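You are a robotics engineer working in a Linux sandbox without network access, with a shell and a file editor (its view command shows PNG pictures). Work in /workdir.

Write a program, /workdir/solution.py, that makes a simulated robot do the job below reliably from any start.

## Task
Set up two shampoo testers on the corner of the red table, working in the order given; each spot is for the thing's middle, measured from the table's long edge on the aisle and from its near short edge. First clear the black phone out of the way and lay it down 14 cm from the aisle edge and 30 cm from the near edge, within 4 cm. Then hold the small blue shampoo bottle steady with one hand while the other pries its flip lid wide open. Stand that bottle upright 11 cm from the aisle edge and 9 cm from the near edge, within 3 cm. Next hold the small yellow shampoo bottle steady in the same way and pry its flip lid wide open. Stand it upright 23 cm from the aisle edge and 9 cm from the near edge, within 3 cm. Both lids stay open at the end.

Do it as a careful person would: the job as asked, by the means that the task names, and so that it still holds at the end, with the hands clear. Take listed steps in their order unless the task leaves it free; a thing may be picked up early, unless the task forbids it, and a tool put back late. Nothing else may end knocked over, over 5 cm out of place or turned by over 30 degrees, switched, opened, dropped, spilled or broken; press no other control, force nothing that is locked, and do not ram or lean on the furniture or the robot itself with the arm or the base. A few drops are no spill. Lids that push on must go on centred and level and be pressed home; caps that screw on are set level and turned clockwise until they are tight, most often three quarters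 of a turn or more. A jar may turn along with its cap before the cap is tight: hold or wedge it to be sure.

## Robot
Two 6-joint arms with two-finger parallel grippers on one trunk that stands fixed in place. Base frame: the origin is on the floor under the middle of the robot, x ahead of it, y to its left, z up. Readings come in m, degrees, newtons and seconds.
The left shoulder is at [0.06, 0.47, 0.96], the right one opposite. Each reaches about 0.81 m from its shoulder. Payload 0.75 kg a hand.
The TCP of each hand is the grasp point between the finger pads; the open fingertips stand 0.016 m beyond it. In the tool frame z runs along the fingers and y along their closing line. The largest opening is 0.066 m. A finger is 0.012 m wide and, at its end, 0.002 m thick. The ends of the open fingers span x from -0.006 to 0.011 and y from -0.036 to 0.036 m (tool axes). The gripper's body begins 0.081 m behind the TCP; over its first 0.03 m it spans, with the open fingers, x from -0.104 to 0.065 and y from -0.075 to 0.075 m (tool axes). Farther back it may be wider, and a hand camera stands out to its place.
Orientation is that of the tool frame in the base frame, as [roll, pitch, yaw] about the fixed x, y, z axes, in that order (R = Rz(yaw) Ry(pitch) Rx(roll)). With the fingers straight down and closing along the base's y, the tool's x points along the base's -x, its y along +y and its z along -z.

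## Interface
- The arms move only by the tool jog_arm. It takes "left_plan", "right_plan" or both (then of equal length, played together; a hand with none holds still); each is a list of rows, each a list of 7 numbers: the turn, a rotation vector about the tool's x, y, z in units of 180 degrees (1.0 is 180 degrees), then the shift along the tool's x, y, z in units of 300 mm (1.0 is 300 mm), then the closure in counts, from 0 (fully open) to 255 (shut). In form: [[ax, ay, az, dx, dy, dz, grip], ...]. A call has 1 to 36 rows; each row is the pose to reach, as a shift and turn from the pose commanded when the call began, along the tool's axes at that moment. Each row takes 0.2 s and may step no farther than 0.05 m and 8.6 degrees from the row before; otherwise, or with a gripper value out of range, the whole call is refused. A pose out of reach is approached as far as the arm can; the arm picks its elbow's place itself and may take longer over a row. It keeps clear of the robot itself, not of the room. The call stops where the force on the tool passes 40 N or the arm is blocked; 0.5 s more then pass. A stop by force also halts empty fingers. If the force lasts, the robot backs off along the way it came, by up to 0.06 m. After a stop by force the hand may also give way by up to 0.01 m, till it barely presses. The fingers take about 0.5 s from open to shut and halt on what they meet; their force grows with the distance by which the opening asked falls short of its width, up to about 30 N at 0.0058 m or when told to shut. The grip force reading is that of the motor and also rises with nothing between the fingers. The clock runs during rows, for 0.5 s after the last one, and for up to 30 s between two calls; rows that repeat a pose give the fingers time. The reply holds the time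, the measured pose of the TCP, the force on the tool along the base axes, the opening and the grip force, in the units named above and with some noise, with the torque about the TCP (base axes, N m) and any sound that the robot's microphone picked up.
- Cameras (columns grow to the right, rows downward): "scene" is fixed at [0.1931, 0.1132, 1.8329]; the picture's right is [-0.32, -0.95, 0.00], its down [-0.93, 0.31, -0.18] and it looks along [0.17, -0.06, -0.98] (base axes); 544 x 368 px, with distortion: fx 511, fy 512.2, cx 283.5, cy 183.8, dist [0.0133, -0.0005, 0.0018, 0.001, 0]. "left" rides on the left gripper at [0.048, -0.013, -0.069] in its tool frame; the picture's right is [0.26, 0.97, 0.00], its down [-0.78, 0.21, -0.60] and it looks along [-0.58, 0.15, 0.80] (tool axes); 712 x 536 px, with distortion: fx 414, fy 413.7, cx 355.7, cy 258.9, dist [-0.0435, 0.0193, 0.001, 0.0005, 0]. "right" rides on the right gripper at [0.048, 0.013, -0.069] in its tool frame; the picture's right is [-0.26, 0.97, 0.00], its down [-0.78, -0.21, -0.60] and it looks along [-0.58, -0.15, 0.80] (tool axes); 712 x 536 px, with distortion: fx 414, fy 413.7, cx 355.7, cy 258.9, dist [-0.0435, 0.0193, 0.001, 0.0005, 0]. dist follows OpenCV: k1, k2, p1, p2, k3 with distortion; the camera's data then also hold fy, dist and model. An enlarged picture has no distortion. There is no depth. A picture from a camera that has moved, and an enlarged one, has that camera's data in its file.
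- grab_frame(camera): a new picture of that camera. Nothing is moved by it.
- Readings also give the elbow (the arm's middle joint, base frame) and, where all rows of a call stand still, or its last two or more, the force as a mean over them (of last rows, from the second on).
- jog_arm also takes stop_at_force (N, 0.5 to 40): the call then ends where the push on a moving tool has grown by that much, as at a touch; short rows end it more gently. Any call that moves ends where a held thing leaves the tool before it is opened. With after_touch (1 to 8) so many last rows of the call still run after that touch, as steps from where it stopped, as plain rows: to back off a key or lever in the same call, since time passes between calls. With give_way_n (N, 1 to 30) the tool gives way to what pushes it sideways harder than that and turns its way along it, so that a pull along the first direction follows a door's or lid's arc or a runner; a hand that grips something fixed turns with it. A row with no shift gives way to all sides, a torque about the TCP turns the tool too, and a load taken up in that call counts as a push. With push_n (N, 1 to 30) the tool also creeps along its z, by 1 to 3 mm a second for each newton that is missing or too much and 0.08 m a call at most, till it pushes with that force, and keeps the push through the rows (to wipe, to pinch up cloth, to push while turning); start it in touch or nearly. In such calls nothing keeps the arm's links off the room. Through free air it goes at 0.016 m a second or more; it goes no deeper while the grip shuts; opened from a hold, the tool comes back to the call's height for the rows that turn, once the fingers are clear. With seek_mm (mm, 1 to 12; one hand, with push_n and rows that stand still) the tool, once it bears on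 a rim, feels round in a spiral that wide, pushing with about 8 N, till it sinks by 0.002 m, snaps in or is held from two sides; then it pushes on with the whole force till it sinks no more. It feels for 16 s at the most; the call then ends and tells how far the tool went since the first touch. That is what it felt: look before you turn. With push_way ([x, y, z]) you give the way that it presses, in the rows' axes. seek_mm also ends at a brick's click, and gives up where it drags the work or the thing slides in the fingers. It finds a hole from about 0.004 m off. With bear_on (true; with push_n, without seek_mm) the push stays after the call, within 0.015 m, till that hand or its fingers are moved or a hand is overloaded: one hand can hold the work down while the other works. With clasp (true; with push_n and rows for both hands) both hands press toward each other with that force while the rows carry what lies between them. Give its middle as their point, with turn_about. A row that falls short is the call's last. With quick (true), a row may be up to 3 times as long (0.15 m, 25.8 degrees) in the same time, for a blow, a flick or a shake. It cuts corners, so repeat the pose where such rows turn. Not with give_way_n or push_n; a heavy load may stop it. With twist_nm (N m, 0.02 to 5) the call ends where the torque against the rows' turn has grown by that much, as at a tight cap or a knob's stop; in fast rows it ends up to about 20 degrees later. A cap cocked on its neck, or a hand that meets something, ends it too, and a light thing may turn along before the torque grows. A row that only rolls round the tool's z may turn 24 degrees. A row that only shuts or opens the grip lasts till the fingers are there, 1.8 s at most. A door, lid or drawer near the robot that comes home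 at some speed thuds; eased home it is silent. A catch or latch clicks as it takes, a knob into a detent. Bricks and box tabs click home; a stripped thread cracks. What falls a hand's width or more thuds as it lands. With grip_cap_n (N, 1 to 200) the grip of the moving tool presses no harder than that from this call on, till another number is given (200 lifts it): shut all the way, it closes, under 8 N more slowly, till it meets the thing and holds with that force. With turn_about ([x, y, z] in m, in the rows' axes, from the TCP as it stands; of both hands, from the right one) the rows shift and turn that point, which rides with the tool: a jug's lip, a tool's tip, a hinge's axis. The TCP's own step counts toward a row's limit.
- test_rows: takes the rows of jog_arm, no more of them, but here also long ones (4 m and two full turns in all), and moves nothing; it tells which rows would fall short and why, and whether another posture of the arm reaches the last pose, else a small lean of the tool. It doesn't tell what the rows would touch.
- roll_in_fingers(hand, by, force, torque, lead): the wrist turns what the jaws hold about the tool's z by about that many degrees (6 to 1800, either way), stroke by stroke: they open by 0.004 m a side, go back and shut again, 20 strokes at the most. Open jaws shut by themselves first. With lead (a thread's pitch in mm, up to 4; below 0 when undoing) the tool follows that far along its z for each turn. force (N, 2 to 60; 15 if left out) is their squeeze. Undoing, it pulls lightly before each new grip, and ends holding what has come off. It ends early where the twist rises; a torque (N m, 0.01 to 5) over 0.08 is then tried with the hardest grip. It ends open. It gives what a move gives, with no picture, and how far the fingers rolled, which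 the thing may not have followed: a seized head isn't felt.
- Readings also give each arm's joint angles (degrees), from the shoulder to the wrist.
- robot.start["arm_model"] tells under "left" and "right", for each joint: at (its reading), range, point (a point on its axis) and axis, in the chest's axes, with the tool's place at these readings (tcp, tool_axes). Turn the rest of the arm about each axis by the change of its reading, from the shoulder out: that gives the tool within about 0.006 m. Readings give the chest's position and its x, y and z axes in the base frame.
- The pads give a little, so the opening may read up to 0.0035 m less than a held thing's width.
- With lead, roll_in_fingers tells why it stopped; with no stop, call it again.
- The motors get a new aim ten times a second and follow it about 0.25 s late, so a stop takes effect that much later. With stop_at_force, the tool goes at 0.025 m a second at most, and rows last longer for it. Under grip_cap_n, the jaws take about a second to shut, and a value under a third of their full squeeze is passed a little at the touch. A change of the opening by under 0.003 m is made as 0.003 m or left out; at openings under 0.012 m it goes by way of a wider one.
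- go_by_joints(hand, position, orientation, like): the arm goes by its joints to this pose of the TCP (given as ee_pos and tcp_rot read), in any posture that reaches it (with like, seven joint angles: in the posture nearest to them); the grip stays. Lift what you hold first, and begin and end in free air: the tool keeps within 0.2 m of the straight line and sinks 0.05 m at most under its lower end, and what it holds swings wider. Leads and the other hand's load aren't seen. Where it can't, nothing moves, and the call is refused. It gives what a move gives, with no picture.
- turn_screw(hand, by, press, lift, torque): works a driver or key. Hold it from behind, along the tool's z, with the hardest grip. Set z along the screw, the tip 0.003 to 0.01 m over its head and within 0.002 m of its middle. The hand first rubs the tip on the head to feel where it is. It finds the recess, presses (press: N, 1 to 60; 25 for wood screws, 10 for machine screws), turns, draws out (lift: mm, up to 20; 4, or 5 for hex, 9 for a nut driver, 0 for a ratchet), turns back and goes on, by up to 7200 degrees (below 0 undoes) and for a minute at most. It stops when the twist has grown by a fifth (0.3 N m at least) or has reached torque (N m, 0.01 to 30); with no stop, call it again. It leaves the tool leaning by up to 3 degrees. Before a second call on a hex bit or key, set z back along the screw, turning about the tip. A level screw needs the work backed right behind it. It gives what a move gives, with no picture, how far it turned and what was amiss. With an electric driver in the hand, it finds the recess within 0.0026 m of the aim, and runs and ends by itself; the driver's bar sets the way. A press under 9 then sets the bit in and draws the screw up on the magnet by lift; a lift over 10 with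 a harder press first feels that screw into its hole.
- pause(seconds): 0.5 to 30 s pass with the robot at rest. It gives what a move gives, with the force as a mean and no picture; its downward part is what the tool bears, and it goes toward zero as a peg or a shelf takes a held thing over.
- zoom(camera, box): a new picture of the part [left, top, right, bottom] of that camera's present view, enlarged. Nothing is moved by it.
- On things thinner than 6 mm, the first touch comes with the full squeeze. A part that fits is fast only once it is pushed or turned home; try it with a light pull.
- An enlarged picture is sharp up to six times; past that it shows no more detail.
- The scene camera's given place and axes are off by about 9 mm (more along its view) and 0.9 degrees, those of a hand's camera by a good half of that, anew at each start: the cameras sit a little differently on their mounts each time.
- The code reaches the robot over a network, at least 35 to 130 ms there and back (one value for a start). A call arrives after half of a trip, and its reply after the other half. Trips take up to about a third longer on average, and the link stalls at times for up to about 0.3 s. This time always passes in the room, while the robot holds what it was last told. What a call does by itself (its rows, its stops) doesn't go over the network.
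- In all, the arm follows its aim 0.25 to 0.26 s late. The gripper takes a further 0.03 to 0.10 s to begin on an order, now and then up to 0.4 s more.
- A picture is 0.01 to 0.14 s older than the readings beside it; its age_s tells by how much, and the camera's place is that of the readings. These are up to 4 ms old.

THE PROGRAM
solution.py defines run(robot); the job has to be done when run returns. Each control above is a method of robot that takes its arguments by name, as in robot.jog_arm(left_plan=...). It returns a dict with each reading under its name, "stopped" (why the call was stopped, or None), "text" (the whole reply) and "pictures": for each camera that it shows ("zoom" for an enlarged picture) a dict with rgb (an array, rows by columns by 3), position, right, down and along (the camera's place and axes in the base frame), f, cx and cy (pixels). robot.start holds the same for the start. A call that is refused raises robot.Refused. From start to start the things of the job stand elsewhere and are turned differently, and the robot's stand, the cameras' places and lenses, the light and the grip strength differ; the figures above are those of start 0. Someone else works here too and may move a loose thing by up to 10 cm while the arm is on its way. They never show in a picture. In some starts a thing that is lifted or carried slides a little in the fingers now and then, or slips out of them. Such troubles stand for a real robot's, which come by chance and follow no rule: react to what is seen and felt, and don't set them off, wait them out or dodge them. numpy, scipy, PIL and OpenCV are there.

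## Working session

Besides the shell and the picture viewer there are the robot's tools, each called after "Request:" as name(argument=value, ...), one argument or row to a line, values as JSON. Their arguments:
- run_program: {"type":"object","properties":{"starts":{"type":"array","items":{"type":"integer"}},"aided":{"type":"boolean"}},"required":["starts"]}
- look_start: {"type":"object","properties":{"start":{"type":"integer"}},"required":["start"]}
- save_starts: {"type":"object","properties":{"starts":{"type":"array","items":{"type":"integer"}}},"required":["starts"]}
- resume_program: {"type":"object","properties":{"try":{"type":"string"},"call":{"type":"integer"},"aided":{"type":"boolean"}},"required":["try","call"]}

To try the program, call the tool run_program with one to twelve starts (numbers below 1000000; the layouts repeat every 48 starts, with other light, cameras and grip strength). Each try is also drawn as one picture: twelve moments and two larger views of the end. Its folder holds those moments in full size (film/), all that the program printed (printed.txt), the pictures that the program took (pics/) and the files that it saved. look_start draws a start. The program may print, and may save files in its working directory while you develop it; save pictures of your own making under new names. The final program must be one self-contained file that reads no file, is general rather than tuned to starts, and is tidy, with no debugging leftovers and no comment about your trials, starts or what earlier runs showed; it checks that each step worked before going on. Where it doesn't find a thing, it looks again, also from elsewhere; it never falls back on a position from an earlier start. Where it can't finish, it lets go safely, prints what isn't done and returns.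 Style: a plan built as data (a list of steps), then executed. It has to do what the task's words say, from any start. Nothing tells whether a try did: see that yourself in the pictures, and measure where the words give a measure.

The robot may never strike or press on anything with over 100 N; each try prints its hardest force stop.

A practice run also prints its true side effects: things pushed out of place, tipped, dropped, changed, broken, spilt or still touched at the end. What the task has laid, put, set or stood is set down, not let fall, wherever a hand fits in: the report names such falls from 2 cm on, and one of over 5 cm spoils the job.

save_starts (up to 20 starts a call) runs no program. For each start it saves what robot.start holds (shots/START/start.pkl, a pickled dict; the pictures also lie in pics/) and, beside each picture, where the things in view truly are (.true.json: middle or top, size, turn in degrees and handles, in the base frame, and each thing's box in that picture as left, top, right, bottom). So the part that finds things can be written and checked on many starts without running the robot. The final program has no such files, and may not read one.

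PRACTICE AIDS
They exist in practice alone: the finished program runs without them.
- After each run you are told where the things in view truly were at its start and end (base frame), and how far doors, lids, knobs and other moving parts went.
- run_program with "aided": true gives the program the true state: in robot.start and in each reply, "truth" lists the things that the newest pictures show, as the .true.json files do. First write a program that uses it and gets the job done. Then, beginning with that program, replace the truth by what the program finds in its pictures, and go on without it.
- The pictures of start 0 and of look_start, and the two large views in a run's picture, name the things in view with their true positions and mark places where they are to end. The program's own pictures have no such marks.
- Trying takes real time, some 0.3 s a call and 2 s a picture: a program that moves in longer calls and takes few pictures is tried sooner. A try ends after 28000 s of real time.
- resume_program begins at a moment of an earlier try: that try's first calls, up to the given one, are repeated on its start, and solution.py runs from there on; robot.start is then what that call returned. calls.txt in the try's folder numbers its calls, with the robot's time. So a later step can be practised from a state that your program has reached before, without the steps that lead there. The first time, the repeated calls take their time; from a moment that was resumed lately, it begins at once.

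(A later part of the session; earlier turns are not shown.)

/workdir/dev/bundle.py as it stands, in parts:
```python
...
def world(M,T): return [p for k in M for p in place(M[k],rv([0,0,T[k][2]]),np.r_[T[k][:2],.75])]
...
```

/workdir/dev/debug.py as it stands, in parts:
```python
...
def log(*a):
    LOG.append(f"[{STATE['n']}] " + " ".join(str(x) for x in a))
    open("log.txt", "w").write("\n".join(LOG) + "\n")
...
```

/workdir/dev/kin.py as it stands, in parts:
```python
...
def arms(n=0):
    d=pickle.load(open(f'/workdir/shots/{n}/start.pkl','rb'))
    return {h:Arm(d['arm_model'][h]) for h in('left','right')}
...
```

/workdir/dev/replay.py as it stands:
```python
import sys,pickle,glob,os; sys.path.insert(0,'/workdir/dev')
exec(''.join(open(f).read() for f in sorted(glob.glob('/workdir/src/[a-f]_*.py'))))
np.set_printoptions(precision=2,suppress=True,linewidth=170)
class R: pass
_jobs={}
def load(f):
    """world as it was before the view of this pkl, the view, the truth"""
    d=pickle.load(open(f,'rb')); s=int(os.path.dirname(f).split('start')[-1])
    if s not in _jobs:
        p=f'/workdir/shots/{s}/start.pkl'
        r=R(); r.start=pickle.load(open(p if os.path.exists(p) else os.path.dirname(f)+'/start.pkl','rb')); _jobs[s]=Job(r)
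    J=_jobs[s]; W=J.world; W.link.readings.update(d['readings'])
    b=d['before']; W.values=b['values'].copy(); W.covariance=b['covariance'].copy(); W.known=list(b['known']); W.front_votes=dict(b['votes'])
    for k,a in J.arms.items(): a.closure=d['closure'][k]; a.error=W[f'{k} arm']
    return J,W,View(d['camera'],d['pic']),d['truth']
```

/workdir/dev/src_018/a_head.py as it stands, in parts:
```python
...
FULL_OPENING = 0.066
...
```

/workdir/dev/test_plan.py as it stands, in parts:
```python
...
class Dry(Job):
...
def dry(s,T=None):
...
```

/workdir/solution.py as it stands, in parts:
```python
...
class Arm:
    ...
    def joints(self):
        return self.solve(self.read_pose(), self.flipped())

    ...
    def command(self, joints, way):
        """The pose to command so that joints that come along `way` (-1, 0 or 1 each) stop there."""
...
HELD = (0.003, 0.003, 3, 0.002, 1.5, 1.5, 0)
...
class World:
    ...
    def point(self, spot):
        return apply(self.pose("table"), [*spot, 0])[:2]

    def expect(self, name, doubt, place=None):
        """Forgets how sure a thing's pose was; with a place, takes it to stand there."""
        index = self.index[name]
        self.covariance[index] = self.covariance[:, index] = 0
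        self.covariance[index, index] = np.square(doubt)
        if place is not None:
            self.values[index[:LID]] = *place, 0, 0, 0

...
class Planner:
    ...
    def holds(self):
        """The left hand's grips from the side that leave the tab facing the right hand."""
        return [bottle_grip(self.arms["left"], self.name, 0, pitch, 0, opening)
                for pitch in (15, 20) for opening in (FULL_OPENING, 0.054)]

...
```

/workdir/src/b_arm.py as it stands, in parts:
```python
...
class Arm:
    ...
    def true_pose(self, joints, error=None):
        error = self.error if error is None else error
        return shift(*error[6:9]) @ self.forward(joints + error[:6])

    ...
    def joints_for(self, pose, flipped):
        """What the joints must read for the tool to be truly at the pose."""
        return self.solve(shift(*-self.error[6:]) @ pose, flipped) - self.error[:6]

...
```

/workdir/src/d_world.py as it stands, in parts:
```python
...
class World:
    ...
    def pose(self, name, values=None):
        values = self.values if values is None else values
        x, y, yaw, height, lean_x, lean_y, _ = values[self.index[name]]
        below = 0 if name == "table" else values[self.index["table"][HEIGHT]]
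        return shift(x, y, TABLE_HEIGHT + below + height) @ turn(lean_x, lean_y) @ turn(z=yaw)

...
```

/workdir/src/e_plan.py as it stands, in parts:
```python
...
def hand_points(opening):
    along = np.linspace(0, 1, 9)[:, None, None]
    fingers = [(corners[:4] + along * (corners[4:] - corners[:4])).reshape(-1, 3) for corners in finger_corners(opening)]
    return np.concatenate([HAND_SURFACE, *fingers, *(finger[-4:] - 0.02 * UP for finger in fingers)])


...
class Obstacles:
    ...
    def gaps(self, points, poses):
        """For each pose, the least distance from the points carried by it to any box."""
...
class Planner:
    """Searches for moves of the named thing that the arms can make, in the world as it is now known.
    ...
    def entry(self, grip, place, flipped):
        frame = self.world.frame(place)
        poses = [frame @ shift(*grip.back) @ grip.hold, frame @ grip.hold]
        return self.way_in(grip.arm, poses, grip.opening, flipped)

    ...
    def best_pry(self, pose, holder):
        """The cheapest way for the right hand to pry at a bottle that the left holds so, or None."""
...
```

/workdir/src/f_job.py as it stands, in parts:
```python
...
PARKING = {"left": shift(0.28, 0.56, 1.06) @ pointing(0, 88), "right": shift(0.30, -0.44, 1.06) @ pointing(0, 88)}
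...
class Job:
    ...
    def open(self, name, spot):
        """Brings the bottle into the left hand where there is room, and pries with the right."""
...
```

```bash
cd /workdir; cat > dev/t_bend.py <<'EOF'
from replay import *
import re
rows=[]
for d in sorted(glob.glob('/workdir/runs/0[12][890]_start*')):
    if not os.path.exists(d+'/lag.pkl'): continue
    F={}
    for l in open(d+'/log.txt'):
        m=re.match(r'\[(\d+)\]\s+jog \w+ \d+ \[.*?\] \[(.*?)\]',l)
        if m: F[int(m[1])]=np.linalg.norm(eval('['+m[2]+']'))
    J,W,v,T=load(sorted(glob.glob(d+'/v*.pkl'))[0])
    for e in pickle.load(open(d+'/lag.pkl','rb')):
        if e['n'] in F: rows.append((e['end'][2]-J.arms[e['side']].crook,F[e['n']],e['closure']==255))
rows=np.array(rows)
for a,b in itertools.pairwise([0,10,15,20,25,30,35,40,50,60,80,180]):
    r=rows[(rows[:,0]>=a)&(rows[:,0]<b)]
    if len(r): print(a,b,len(r),np.percentile(r[:,1],[50,90,100]).round(1))
EOF
cat > dev/t_swing.py <<'EOF'
from test_plan import *
def measure(arm,a,b):
    P=np.array([arm.true_pose(a+(b-a)*t)[:3,3] for t in np.linspace(0,1,25)]); u=P[-1]-P[0]
    t=np.clip((P-P[0])@u/(u@u+1e-9),0,1)
    return np.linalg.norm(P-P[0]-t[:,None]*u,axis=1).max(), min(P[0,2],P[-1,2])-P[:,2].min()
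OUT=[]
def note(J,arm,pose,fl,what):
    a,b=arm.joints_for(PARKING[arm.side],False),arm.joints_for(pose,fl)
    between=[arm.true_pose(a+(b-a)*t) for t in np.linspace(0,1,16)]
    gap=Planner(J.world).obstacles.gaps(hand_points(FULL_OPENING),between).min()
    d,s=measure(arm,a,b); OUT.append(f"{what}{'F' if fl else ''}:d{d*100:.0f},s{s*100:.0f},g{gap*100:.0f}")
_c,_r,_p=Dry.carry,Dry.reach_for,Dry.pry
def carry(s,n,m):
    if m.entry: note(s,m.grip.arm,m.entry[0],m.flipped,m.grip.arm.side[0]+'in')
    _c(s,n,m); e=Planner(s.world,n).entry(m.grip,m.route[-1],m.flipped)[1]; note(s,m.grip.arm,e[0],m.flipped,m.grip.arm.side[0]+'out')
def reach(s,n,m): note(s,m.grip.arm,m.entry[0],m.flipped,'press'); _r(s,n,m)
def pry(s,n):
    p=Planner(s.world,n).best_pry(s.world.pose(n),s.world.pose(n)@s.held[1].hold); note(s,s.arms['right'],p.entry[0],p.flipped,f'PRY{p.roll}'); _p(s,n)
Dry.carry,Dry.reach_for,Dry.pry=carry,reach,pry
for s in eval(sys.argv[1]): OUT.clear(); dry(s); print(s,' '.join(OUT),flush=True)
EOF
cd dev; OMP_NUM_THREADS=1 python3 t_bend.py & OMP_NUM_THREADS=1 python3 t_swing.py "[6,51,57,36,42,23]"; wait; grep -h "^\[[0-9]*\] carry\|pry " ../runs/020_start51/log.txt | cut -c1-150
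```

```text
0 10 2 [16.  23.4 25.3]
10 15 2 [19.3 21.9 22.5]
15 20 14 [20.5 27.7 30.1]
20 25 17 [21.3 32.6 35.4]
25 30 42 [14.7 26.  31.8]
30 35 49 [15.9 25.2 29.1]
35 40 38 [11.3 19.6 24.8]
40 50 98 [ 9.6 19.5 25.6]
50 60 134 [ 7.3 14.7 20. ]
60 80 461 [ 5.9 11.7 19.3]
80 180 1286 [ 4.7  8.3 19.8]
6 press:d8,s0,g12 lin:d3,s1,g10 lout:d4,s0,g10 PRY-90:d12,s1,g9 lout:d6,s0,g10 lin:d11,s0,g6 lout:d7,s0,g6 linF:d15,s0,g11 loutF:d15,s0,g11 PRY-90:d17,s0,g9 loutF:d15,s0,g10
51 press:d9,s0,g12 lin:d9,s0,g5 lout:d10,s0,g5 linF:d13,s2,g9 loutF:d11,s1,g9 PRY-90:d16,s1,g9 loutF:d14,s0,g9 linF:d22,s0,g10 loutF:d15,s0,g11 PRY-90:d17,s0,g8 loutF:d14,s1,g10
57 press:d9,s0,g7 lin:d3,s0,g9 lout:d6,s0,g9 PRY-90:d11,s1,g9 lout:d9,s0,g9 lin:d11,s0,g8 lout:d10,s0,g6 lin:d3,s1,g11 lout:d3,s0,g11 PRY-90:d13,s1,g8 lout:d4,s0,g10
36 press:d7,s0,g10 lin:d9,s0,g5 lout:d11,s0,g5 linF:d15,s1,g9 loutF:d15,s1,g9 PRY-90:d13,s1,g9 loutF:d15,s2,g9 lin:d8,s0,g8 lout:d5,s0,g8 linF:d15,s0,g11 loutF:d15,s0,g11 PRY-90:d17,s0,g8 loutF:d14,s1,g10
42 press:d10,s0,g9 rin:d4,s0,g10 rout:d3,s0,g10 lin:d4,s0,g10 lout:d4,s0,g10 PRY-90:d12,s1,g9 lout:d6,s0,g10 lin:d7,s0,g6 lout:d9,s0,g6 linF:d15,s0,g11 loutF:d15,s0,g11 PRY-90:d17,s0,g8 loutF:d14,s1,g10
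23 rin:d2,s0,g10 rout:d1,s0,g10 press:d6,s0,g12 lin:d4,s0,g10 lout:d5,s0,g10 PRY-90:d11,s2,g9 lout:d9,s0,g10 lin:d12,s0,g6 lout:d10,s0,g6 lin:d3,s0,g11 lout:d3,s0,g11 PRY-90:d13,s1,g8 lout:d5,s0,g10
[47] carry blue left az-90 p70 o66 (5,19,-90)>(6,19,-60) c0.5 t 60.9
[70] carry blue leftF az-60 p15 o66 (6,19,-60)>(10,19,-45) c0.5 t 95.4
[85] pry blue t 121.7
[86] TROUBLE in pry go_by_joints was refused: it found no way there; nothing moved
[96] carry blue left az-39 p15 o66 (9,18,-39)>(10,19,-45) c0.4 t 135.4
[111] pry blue t 161.7
[129] carry blue left az-45 p15 o66 (10,19,-45)>(9,11,-40) c0.4 t 200.7
[142] carry yellow leftF az17 p15 o66 (16,28,17)>(10,29,-60) c0.8 t 220.6
[156] pry yellow t 250.1
[172] carry yellow leftF az-60 p15 o66 (10,29,-60)>(9,23,-60) c0.4 t 283.0
```

```bash
cd /workdir; sed -n 84,88p runs/020_start51/calls.txt; cat > dev/t_sw51.py <<'EOF'
from replay import *
J,W,v,T=load('/workdir/runs/020_start51/v081_scene.pkl')
W.expect('blue',HELD,(*W.point((.10,.185)),-45)); P=Planner(W,'blue',care=.5)
pry=P.best_pry(W.pose('blue'),W.pose('blue')@P.holds()[0].hold); arm=W.arms['right']
a,b=arm.joints(),arm.joints_for(pry.entry[0],pry.flipped); print(pry.roll,pry.flipped,a,b)
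Q=np.array([arm.true_pose(a+(b-a)*t)[:3,3] for t in np.linspace(0,1,11)]); print(Q,np.linalg.norm(Q-np.linspace(Q[0],Q[-1],11),axis=1).max())
def args(j):
    aim=arm.command(j,np.zeros(6))
    return dict(hand='right',position=aim[:3,3].round(4).tolist(),orientation=Rotation.from_matrix(aim[:3,:3]).as_euler('xyz',degrees=True).round(2).tolist(),like=np.insert(j*arm.senses,2,0).round(2).tolist())
m=max(np.linspace(a,b,11)[4:7],key=lambda j:abs(j[4]))
open('/workdir/solution.py','w').write(f'''
A={args(a)}
M={args(m)}
B={args(b)}
def run(robot):
    t=robot.start["clock"]
    for name in "BABABAMBMAMBMAMBMA":
        try:
            r=robot.go_by_joints(**globals()[name]); print(name,round(r["clock"]-t,1),r["right_joint angles"],r["stopped"]); t=r["clock"]
        except robot.Refused as e: print(name,"refused",e)
''')
EOF
cd dev; OMP_NUM_THREADS=1 python3 t_sw51.py
```

```text
84 119.3 s jog_arm
85 121.7 s jog_arm
86 124.0 s jog_arm
87 126.2 s jog_arm
88 127.8 s jog_arm
-90 False [  7.33 -22.56 112.58   0.27  86.41   8.59] [  71.78    7.89  117.54 -134.25   37.84   56.19]
[[ 0.3  -0.44  1.06]
 [ 0.33 -0.45  1.05]
 [ 0.36 -0.46  1.05]
 [ 0.4  -0.44  1.06]
 [ 0.43 -0.41  1.07]
 [ 0.45 -0.36  1.08]
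 [ 0.46 -0.3   1.09]
 [ 0.45 -0.22  1.1 ]
 [ 0.43 -0.14  1.09]
 [ 0.38 -0.07  1.08]
 [ 0.31 -0.    1.06]] 0.20276705429565478
```

Request:
resume_program(
  try="020_start51",
  call=84,
)

```text
start 51: the program ran to its end; ended at 166 s after 18 calls; force stops 0; side effects: shelved blue is still touched; picture: runs/021_start51/film.png
truly, at the start (base frame, m): black phone middle [0.452, -0.013, 0.754], turned -104.0 degrees; red table front corner top [0.53, 0.06, 0.75], turned -90.0 degrees; shampoo bottle middle [0.291, 0.075, 0.84], turned -90.0 degrees; blue shampoo flip lid middle [0.291, 0.075, 0.935], turned to -0.0 degrees (shut 0.0, open 150.0); shampoo bottle middle [0.406, 0.171, 0.835], turned 17.0 degrees; yellow shampoo flip lid middle [0.406, 0.171, 0.925], turned to -0.0 degrees (shut 0.0, open 150.0); black phone side key middle [0.468, -0.056, 0.754], slid to -0.0 (shut 0.0, open 0.001); black phone volume key middle [0.492, 0.016, 0.754], slid to -0.0 (shut 0.0, open 0.001); snack pouch middle [0.42, 0.352, 0.783], turned -90.0 degrees; small snack pouch middle [0.471, 0.349, 0.76], turned -90.0 degrees; snack pouch middle [0.386, 0.522, 0.786], turned -89.0 degrees
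truly, at the end (base frame, m): black phone middle [0.538, 0.035, 0.754], turned -102.0 degrees; red table front corner top [0.53, 0.06, 0.75], turned -90.0 degrees; shampoo bottle middle [0.333, 0.076, 0.841], turned -44.0 degrees; blue shampoo flip lid middle [0.337, 0.079, 0.936], turned to -0.0 degrees (shut 0.0, open 150.0); shampoo bottle middle [0.406, 0.171, 0.835], turned 17.0 degrees; yellow shampoo flip lid middle [0.406, 0.171, 0.925], turned to -0.0 degrees (shut 0.0, open 150.0); black phone side key middle [0.555, -0.008, 0.754], slid to -0.0 (shut 0.0, open 0.001); black phone volume key middle [0.577, 0.065, 0.754], slid to -0.0 (shut 0.0, open 0.001); snack pouch middle [0.42, 0.352, 0.783], turned -90.0 degrees; small snack pouch middle [0.471, 0.349, 0.76], turned -90.0 degrees; hand controller middle [0.759, 0.019, 0.77], turned -96.0 degrees; controller thumb stick middle [0.772, 0.067, 0.796], turned to 0.0 degrees (shut -20.0, open 20.0)
truly, parts that move: blue shampoo flip lid turns from 0 (shut) to 150 (open) degrees: -0 at the start, -0 to -0 on the way, -0 at the end; yellow shampoo flip lid turns from 0 (shut) to 150 (open) degrees: -0 at the start, -0 to -0 on the way, -0 at the end; black phone side key slides from 0 (shut) to 1 (open) mm: -0 at the start, -0 to -0 on the way, -0 at the end; black phone volume key slides from 0 (shut) to 1 (open) mm: -0 at the start, -0 to -0 on the way, -0 at the end; controller small key slides from 0 (shut) to 2 (open) mm: -0 at the start, -0 to -0 on the way, -0 at the end; controller key slides from 0 (shut) to 2 (open) mm: -0 at the start, -0 to -0 on the way, -0 at the end; controller thumb stick turns from -20 (shut) to 20 (open) degrees: 0 at the start, 0 to 0 on the way, 0 at the end
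B 3.6 [71.6, 6.9, 0.0, 117.0, -133.7, 37.9, 55.9] None
A 3.4 [7.6, -21.6, 0.0, 112.0, 0.0, 86.2, 8.6] None
B 3.4 [71.6, 6.9, 0.0, 117.1, -134.1, 38.0, 56.1] None
A 3.4 [7.7, -21.6, 0.0, 112.8, -0.1, 86.4, 8.7] None
B 3.5 [71.6, 6.9, 0.0, 117.1, -134.0, 38.0, 55.9] None
A 3.4 [7.5, -21.6, 0.0, 112.9, 0.0, 86.4, 8.9] None
M 1.8 [32.8, -11.2, 0.0, 113.9, -52.7, 67.5, 26.9] None
B 2.4 [71.6, 6.8, 0.0, 117.0, -133.6, 37.7, 55.5] None
M 2.4 [33.2, -9.4, 0.0, 115.1, -53.4, 66.7, 27.5] None
A 1.9 [7.6, -21.6, 0.0, 112.9, -0.1, 86.3, 8.8] None
M 1.8 [32.9, -11.1, 0.0, 114.1, -53.0, 67.3, 27.6] None
B 2.4 [71.6, 6.9, 0.0, 117.1, -134.0, 38.0, 56.0] None
M 2.4 [33.2, -9.3, 0.0, 115.0, -53.5, 66.7, 27.8] None
A 1.9 [7.4, -21.7, 0.0, 113.0, 0.1, 86.2, 8.6] None
M 1.8 [32.9, -11.1, 0.0, 113.9, -52.8, 67.5, 27.4] None
B 2.4 [71.7, 6.9, 0.0, 117.0, -133.6, 38.2, 55.5] None
M 2.4 [33.2, -9.4, 0.0, 114.9, -53.5, 66.6, 27.6] None
A 1.8 [7.7, -21.7, 0.0, 113.1, -0.1, 86.0, 8.9] None
```

```bash
cd /workdir; ls; wc -l src/*; cat dev/build.sh; cat src/a_head.py
```

```text
dev
pics
runs
shots
solution.py
src
start0
  199 src/a_head.py
  169 src/b_arm.py
  150 src/c_view.py
  305 src/d_world.py
  325 src/e_plan.py
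  334 src/f_job.py
 1482 total
#!/bin/sh
cd /workdir; cat src/[a-f]_*.py > solution.py
[ "$1" = final ] || cat dev/debug.py >> solution.py
[ -n "$2" ] && echo "$2" >> solution.py
python3 -c "import ast;ast.parse(open('solution.py').read())"
"""Sets up two shampoo testers on the corner of the red table.

The program fits outline models of the table, the phone, the bottles and its own fingers to the
pictures. One estimate holds the places of the things together with the errors of the cameras and
of the joints, so every look also calibrates the robot. Moves are chosen by a search over grips
and routes that checks reach and clearance.

Lengths are in metres and angles in degrees. A pose is a 4 x 4 matrix in the base frame. A place
is (x, y, yaw) on the table top. A spot is (from the near edge, from the aisle edge).
"""
import copy
import itertools
from collections import Counter, namedtuple

import cv2
import numpy as np
from scipy.ndimage import maximum_filter
from scipy.spatial.transform import Rotation

Step = namedtuple("Step", "action thing spot tolerance words")

PLAN = [
    Step("slide", "phone", (0.30, 0.14), 0.04, "lay the phone at its spot"),
    Step("open", "blue", (0.09, 0.11), None, "hold the blue bottle and pry its lid open"),
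    Step("stand", "blue", (0.09, 0.11), 0.03, "stand the blue bottle at its spot"),
    Step("open", "yellow", (0.09, 0.23), None, "hold the yellow bottle and pry its lid open"),
    Step("stand", "yellow", (0.09, 0.23), 0.03, "stand the yellow bottle at its spot"),
]
MOST_TRIES = 16     # moves and fresh looks, for each step


class Trouble(Exception):
    """Something did not go as expected; the step may be tried again."""


# ---------------------------------------------------------------- geometry

UP = np.array([0.0, 0.0, 1.0])


def wrap(angle):
    return (np.asarray(angle) + 180) % 360 - 180


def heading(angle):
    return np.array([np.cos(np.radians(angle)), np.sin(np.radians(angle)), 0.0])


def shift(x=0.0, y=0.0, z=0.0):
    pose = np.eye(4)
    pose[:3, 3] = x, y, z
    return pose


def turn(x=0.0, y=0.0, z=0.0):
    """The pose of a rotation vector."""
    pose = np.eye(4)
    pose[:3, :3] = cv2.Rodrigues(np.radians([x, y, z]))[0]
    return pose


def turn_of(pose):
    return Rotation.from_matrix(pose[:3, :3]).as_rotvec(degrees=True)


def place_of(pose):
    return pose[0, 3], pose[1, 3], np.degrees(np.arctan2(pose[1, 0], pose[0, 0]))


def inverse(pose):
    return np.linalg.inv(pose)


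def apply(pose, points):
    return np.asarray(points) @ pose[:3, :3].T + pose[:3, 3]


def pointing(azimuth, pitch, roll=0):
    """The tool pointing along an azimuth, pitched down; at roll 0 its camera is underneath."""
    return turn(z=azimuth) @ turn(y=90 + pitch) @ turn(z=roll)


def line(poses, stride, swivel=7):
    """Straight ways through the poses in small steps, without the first pose."""
    path = []
    for a, b in zip(poses, poses[1:]):
        way, spin = b[:3, 3] - a[:3, 3], turn_of(inverse(a) @ b)
        count = int(max(1, np.ceil(np.linalg.norm(way) / stride), np.ceil(np.linalg.norm(spin) / swivel)))
        path += [shift(*way * t) @ a @ turn(*spin * t) for t in np.arange(1, count + 1) / count]
    return path


def grid(*axes):
    return np.stack(np.meshgrid(*axes, indexing="ij"), -1).reshape(-1, len(axes)).astype(float)


def oval(half_x, half_y, z, power, count=24):
    angles = np.arange(count) * 2 * np.pi / count
    unit = np.c_[np.cos(angles), np.sin(angles)]
    return np.c_[np.sign(unit) * abs(unit) ** (2 / power) * [half_x, half_y], np.full(count, z)]


# ---------------------------------------------------------------- shapes

COLOURS = {
    "red": (160, 40, 30), "black": (28, 28, 28), "navy": (22, 22, 55), "cyan": (75, 155, 195),
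    "yellow": (170, 130, 15), "brown": (110, 70, 35), "grey": (35, 35, 35), "white": (190, 185, 180),
}
KINDS = list(COLOURS)

# A bottle's x is its wide axis; the lid's tab and the label face -y and the hinge lies at +y.
# In millimetres: the heights of the label and of the collar, which is narrow enough to be
# gripped across the wide axis, and the sections as (height, half width, half thickness).
Bottle = namedtuple("Bottle", "body lid label label_heights collar power sections lid_top")
BOTTLES = {
    "blue": Bottle("navy", "cyan", "cyan", (135, 145), 175, 3.05,
                   [(0, 26, 14), (40, 29.1, 19), (110, 33.8, 19.6), (148, 34.7, 19.5), (159, 32, 18.3),
                    (162, 24.4, 16.6), (180, 22.2, 15.3)], (20.5, 13.8)),
    "yellow": Bottle("yellow", "brown", "white", (104, 117), 146, 2.25,
                     [(0, 29, 18.8), (25, 32.8, 20.2), (65, 32.7, 20.1), (110, 28.3, 19.7), (140, 24.2, 17.3),
                      (152, 24.6, 18), (170, 20.7, 15)], (19, 13.3)),
}
LID_THICKNESS = 0.010
LID_POWER = 2.6
HINGE = 0.015
TAB = ((-0.008, 0.008), (-0.018, -0.014), (0.006, 0.008))
PHONE = np.array([0.074, 0.154, 0.009])
PHONE_CORNER = 0.012
TRIM = 0.021
THINGS = ("phone", *BOTTLES)
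CALLED = {"table": "table's corner", "phone": "phone", "blue": "blue bottle", "yellow": "yellow bottle"}

FULL_OPENING = 0.066
FINGERTIP = np.array([0.004, 0.0, 0.0156])
# Sections of a finger: (z, x from, x to, inner face, outer face), the faces counted from the pad.
FINGER = ((0.0156, -0.0011, 0.0088, -0.0005, 0.0012), (-0.055, -0.026, 0.023, 0.0062, 0.0318))
# The rail, the bracket opposite the camera, the camera and the wrist, in the tool's axes.
HAND_BOXES = (
    ((-0.033, 0.033), (-0.075, 0.075), (-0.111, -0.081)),
    ((-0.110, -0.030), (-0.024, 0.024), (-0.150, -0.097)),
    ((0.030, 0.066), (-0.028, 0.028), (-0.095, -0.066)),
    ((-0.036, 0.036), (-0.034, 0.034), (-0.225, -0.111)),
)
FOREARM_RADIUS = 0.035

# From the table's corner: the free part of the top, and the goods, the step and the controller.
FREE_TOP = ((0.0, 0.46), (0.0, 0.40))
FURNISHING = (
    ((0.075, 0.17), (0.38, 1.2), (-0.1, 0.05)),
    ((0.17, 0.29), (0.38, 1.2), (-0.1, 0.08)),
    ((0.29, 1.0), (0.32, 1.2), (-0.1, 0.075)),
    ((0.46, 0.60), (0.04, 0.22), (-0.1, 0.07)),
)
ROBOT_BOARD = ((-0.3, 0.18), (-0.7, 0.7), (0.0, 0.83))


def neck_height(name):
    return BOTTLES[name].sections[-1][0] / 1000


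def lid_pose(name, angle):
    """The frame of the lid's underside in the bottle's frame."""
    return shift(0, HINGE, neck_height(name)) @ turn(x=-angle) @ shift(y=-HINGE)


def convex_parts(name):
    """A thing as (colour, corner points) in its own frame; a bottle's last two are lid and tab."""
    if name == "phone":
        arc = np.array([heading(a)[:2] for a in np.linspace(0, 90, 5)])
        quarter = PHONE[:2] / 2 + PHONE_CORNER * (arc - 1)
        rim = np.concatenate([quarter * signs for signs in grid((1, -1), (1, -1))])
        return [("black", np.concatenate([np.insert(rim, 2, z, 1) for z in (0.001, PHONE[2] - 0.001)]))]
    bottle = BOTTLES[name]
    sections = np.array(bottle.sections) / 1000
    rings = [oval(a, b, z, bottle.power) for z, a, b in sections[:-1]]
    rings.append(oval(*sections[-1, 1:], sections[-1, 0], LID_POWER))
    lid = np.r_[rings[-1] * [1, 1, 0], oval(*np.array(bottle.lid_top) / 1000, LID_THICKNESS, LID_POWER)]
    return [(bottle.body, np.r_[a, b]) for a, b in zip(rings, rings[1:])] + [(bottle.lid, lid), (bottle.lid, grid(*TAB))]


def label_points(name):
    """Points where the label is on a bottle's front, and the same points on its back."""
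    bottle = BOTTLES[name]
    heights, *halves = np.array(bottle.sections).T
    rings = np.concatenate([oval(*(np.interp(z, heights, half) for half in halves), z, bottle.power, 48)
                            for z in bottle.label_heights]) / 1000
    return rings[abs(rings[:, 0]) < 0.02]


PARTS = {name: convex_parts(name) for name in THINGS}
TABLE_EDGES = [("red", np.array(ends)) for a, b in itertools.pairwise(np.linspace(TRIM, 0.45, 7))
               for ends in ([(b, TRIM, 0), (a, TRIM, 0)], [(TRIM, a, 0), (TRIM, b, 0)])]


def finger_corners(opening):
    return [np.concatenate([grid((x0, x1), (side * (opening / 2 + inner), side * (opening / 2 + outer)), (z,))
                            for z, x0, x1, inner, outer in FINGER]) for side in (1, -1)]
```

```bash
cd /workdir; cat src/b_arm.py
```

```text
# ---------------------------------------------------------------- arms

class Link:
    """The robot's controls, with the newest readings."""

    def __init__(self, robot):
        self.robot = robot
        self.readings = dict(robot.start)

    def call(self, control, **arguments):
        try:
            reply = getattr(self.robot, control)(**arguments)
        except self.robot.Refused as refusal:
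            raise Trouble(f"{control} was refused: {refusal}") from None
        self.readings.update(reply)
        return reply


class Arm:
    """One arm: its kinematics, and moves in true poses that allow for its soft, sticky joints.

    The joint angles are those of the six turning joints, in the sense of a right arm.
    """

    def __init__(self, link, side):
        self.link, self.side = link, side
        model, chest = link.readings["arm_model"][side], link.readings["chest position"]
        points = np.array(model["point"]) + chest
        sense = round(model["axis"][0][2])
        self.senses = np.array([sense, 1, 1, sense, 1, sense])
        self.shoulder = points[1]
        upper_arm = points[3] - points[1]
        self.upper_length = np.linalg.norm(upper_arm)
        self.fore_length = np.linalg.norm(points[5] - points[3])
        self.hand_length = np.linalg.norm(np.array(model["tcp"]) + chest - points[5])
        lean = np.degrees(np.arctan2(upper_arm @ heading(sense * model["at"][0]), upper_arm[2]))
        self.crook = lean - model["at"][1]
        self.limits = np.delete(np.array(model["range"]), 2, 0)
        self.mount = inverse(self.read_pose()) @ camera_pose(link.readings["pictures"][side])
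        self.error = np.zeros(9)            # offsets of the joints, then of the shoulder
        self.trim = np.zeros((2, 6))        # learnt lag of each joint, going down and going up
        self.aim = self.read_pose()
        self.closure = 0

    def read(self, key):
        return self.link.readings[f"{self.side}_{key}"]

    def read_pose(self):
        pose = shift(*self.read("ee_pos"))
        pose[:3, :3] = Rotation.from_euler("xyz", self.read("tcp_rot"), degrees=True).as_matrix()
        return pose

    def flipped(self):
        return self.read("joint angles")[5] < 0

    def elbow_and_wrist(self, joints):
        out = heading(joints[0])
        upper, fore = np.radians([joints[1] + self.crook, joints[1] + joints[2]])
        elbow = self.shoulder + self.upper_length * (np.sin(upper) * out + np.cos(upper) * UP)
        return elbow, elbow + self.fore_length * (np.sin(fore) * out + np.cos(fore) * UP)

    def forward(self, joints):
        forearm = turn(z=joints[0]) @ turn(y=joints[1] + joints[2])
        hand = turn(z=joints[3]) @ turn(y=joints[4]) @ turn(z=joints[5]) @ shift(z=self.hand_length)
        return shift(*self.elbow_and_wrist(joints)[1]) @ forearm @ hand

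    def solve(self, pose, flipped):
        """The joint angles for a pose; out of reach, those of the stretched arm."""
        x, y, z = pose[:3, 3] - self.hand_length * pose[:3, 2] - self.shoulder
        upper, fore = self.upper_length, self.fore_length
        bend = np.arccos(np.clip((x * x + y * y + z * z - upper ** 2 - fore ** 2) / (2 * upper * fore), -1, 1))
        lean = np.arctan2(np.hypot(x, y), z) - np.arctan2(fore * np.sin(bend), upper + fore * np.cos(bend))
        base, lean, bend = np.degrees([np.arctan2(y, x), lean, bend])
        hand = (turn(z=base) @ turn(y=lean + bend)).T @ pose
        a, b, c = np.degrees([np.arctan2(hand[1, 2], hand[0, 2]), np.arccos(np.clip(hand[2, 2], -1, 1)),
                              np.arctan2(hand[2, 1], -hand[2, 0])])
        wrist = wrap([a + 180, -b, c + 180]) if flipped else [a, b, c]
        return np.array([base, lean - self.crook, bend + self.crook, *wrist])

    def joints(self):
        return self.solve(self.read_pose(), self.flipped())

    def true_pose(self, joints, error=None):
        error = self.error if error is None else error
        return shift(*error[6:9]) @ self.forward(joints + error[:6])

    def pose(self):
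        return self.true_pose(self.joints())

    def joints_for(self, pose, flipped):
        """What the joints must read for the tool to be truly at the pose."""
        return self.solve(shift(*-self.error[6:]) @ pose, flipped) - self.error[:6]

    def joint_path(self, path, flipped, care=1):
        """The joints along the path; None unless they stay well inside their limits, elbow and wrist bent."""
        joints = np.array([self.joints_for(pose, flipped) for pose in path])
        inside = min((joints - self.limits[:, 0]).min(), (self.limits[:, 1] - joints).min()) > 4 * care
        smooth = (abs(np.diff(joints, axis=0)) < 60).all()
        bent = joints[:, 2].min() - self.crook > 13 * care and abs(joints[:, 4]).min() > 15 * care
        return joints if inside and smooth and bent else None

    def manages(self, path, flipped, care=1):
        return self.joint_path(path, flipped, care) is not None

    def command(self, joints, way):
        """The pose to command so that joints that come along `way` (-1, 0 or 1 each) stop there."""
        elbow, wrist = self.elbow_and_wrist(joints)
        centre = 0.25 * elbow + 0.35 * wrist + 0.4 * self.forward(joints)[:3, 3]
        lever = (centre - self.shoulder) @ heading(joints[0])
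        falling = np.array([0.15, 6.4 * lever, 0.9, 0, 0, 0]) + self.trim[0]
        rising = np.array([-0.15, 0.05, -0.1, 0, 0, 0]) + self.trim[1]
        return self.forward(joints - (falling * (1 - way) + rising * (1 + way)) / 2)

    def send(self, aims):
        aims = line([self.aim, *aims], 0.048, 8.3)
        for first in range(0, len(aims), 36):
            batch = aims[first:first + 36]
            steps = [inverse(self.aim) @ aim for aim in batch]
            rows = [[*(turn_of(step) / 180).tolist(), *(step[:3, 3] / 0.3).tolist(), self.closure] for step in steps]
            reply = self.link.call("jog_arm", **{f"{self.side}_plan": rows})
            self.aim = batch[-1]
            if reply["stopped"] or "out of reach" in reply["text"]:
                self.aim = self.command(self.joints(), np.zeros(6))
                raise Trouble(f"the {self.side} arm stopped: {reply['stopped'] or 'out of reach'}")

    def follow(self, path, free=False):
        """Moves along the poses, one a row. In free air, what it misses the end by is learnt."""
        last, way, aims = self.joints(), np.zeros(6), []
        for pose in path:
            joints = self.joints_for(pose, self.flipped())
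            moved = abs(joints - last) > 0.07
            way, last = np.where(moved, np.sign(joints - last), way), np.where(moved, joints, last)
            aims.append(self.command(joints, way))
        self.send(aims + [aims[-1], aims[-1], self.command(joints, np.zeros(6))])
        if free:
            self.trim += 0.5 * np.clip(self.joints() - joints, -0.4, 0.4) * [way < 0, way > 0]

    def move(self, *poses, stride=0.025, free=False):
        self.follow(line([self.pose(), *poses], stride), free)

    def settle(self, pose, stride=0.025):
        """Moves through free air to a pose, and corrects until the tool is there."""
        for tolerance in (0.0015, 0.0025, 0.0025):
            self.move(pose, stride=stride, free=True)
            if np.linalg.norm(self.pose()[:3, 3] - pose[:3, 3]) < tolerance:
                break

    def swing(self, joints):
        aim = self.command(joints, np.zeros(6))
        angles = Rotation.from_matrix(aim[:3, :3]).as_euler("xyz", degrees=True)
        reply = self.link.call("go_by_joints", hand=self.side, position=aim[:3, 3].tolist(),
                               orientation=angles.tolist(), like=np.insert(joints * self.senses, 2, 0).tolist())
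        self.aim = aim
        if reply["stopped"]:
            self.aim = self.command(self.joints(), np.zeros(6))
            raise Trouble(f"the {self.side} arm stopped: {reply['stopped']}")

    def fingers(self, opening):
        closure = int(round(255 * (1 - opening / FULL_OPENING)))
        if closure != self.closure:
            self.closure = closure
            self.send([self.aim] * 4)

    def links(self, joints):
        """The upper arm and the forearm as (from, to, half thickness)."""
        elbow, wrist = self.elbow_and_wrist(joints)
        return (self.shoulder, elbow, 0.045), (elbow, wrist, FOREARM_RADIUS)
```

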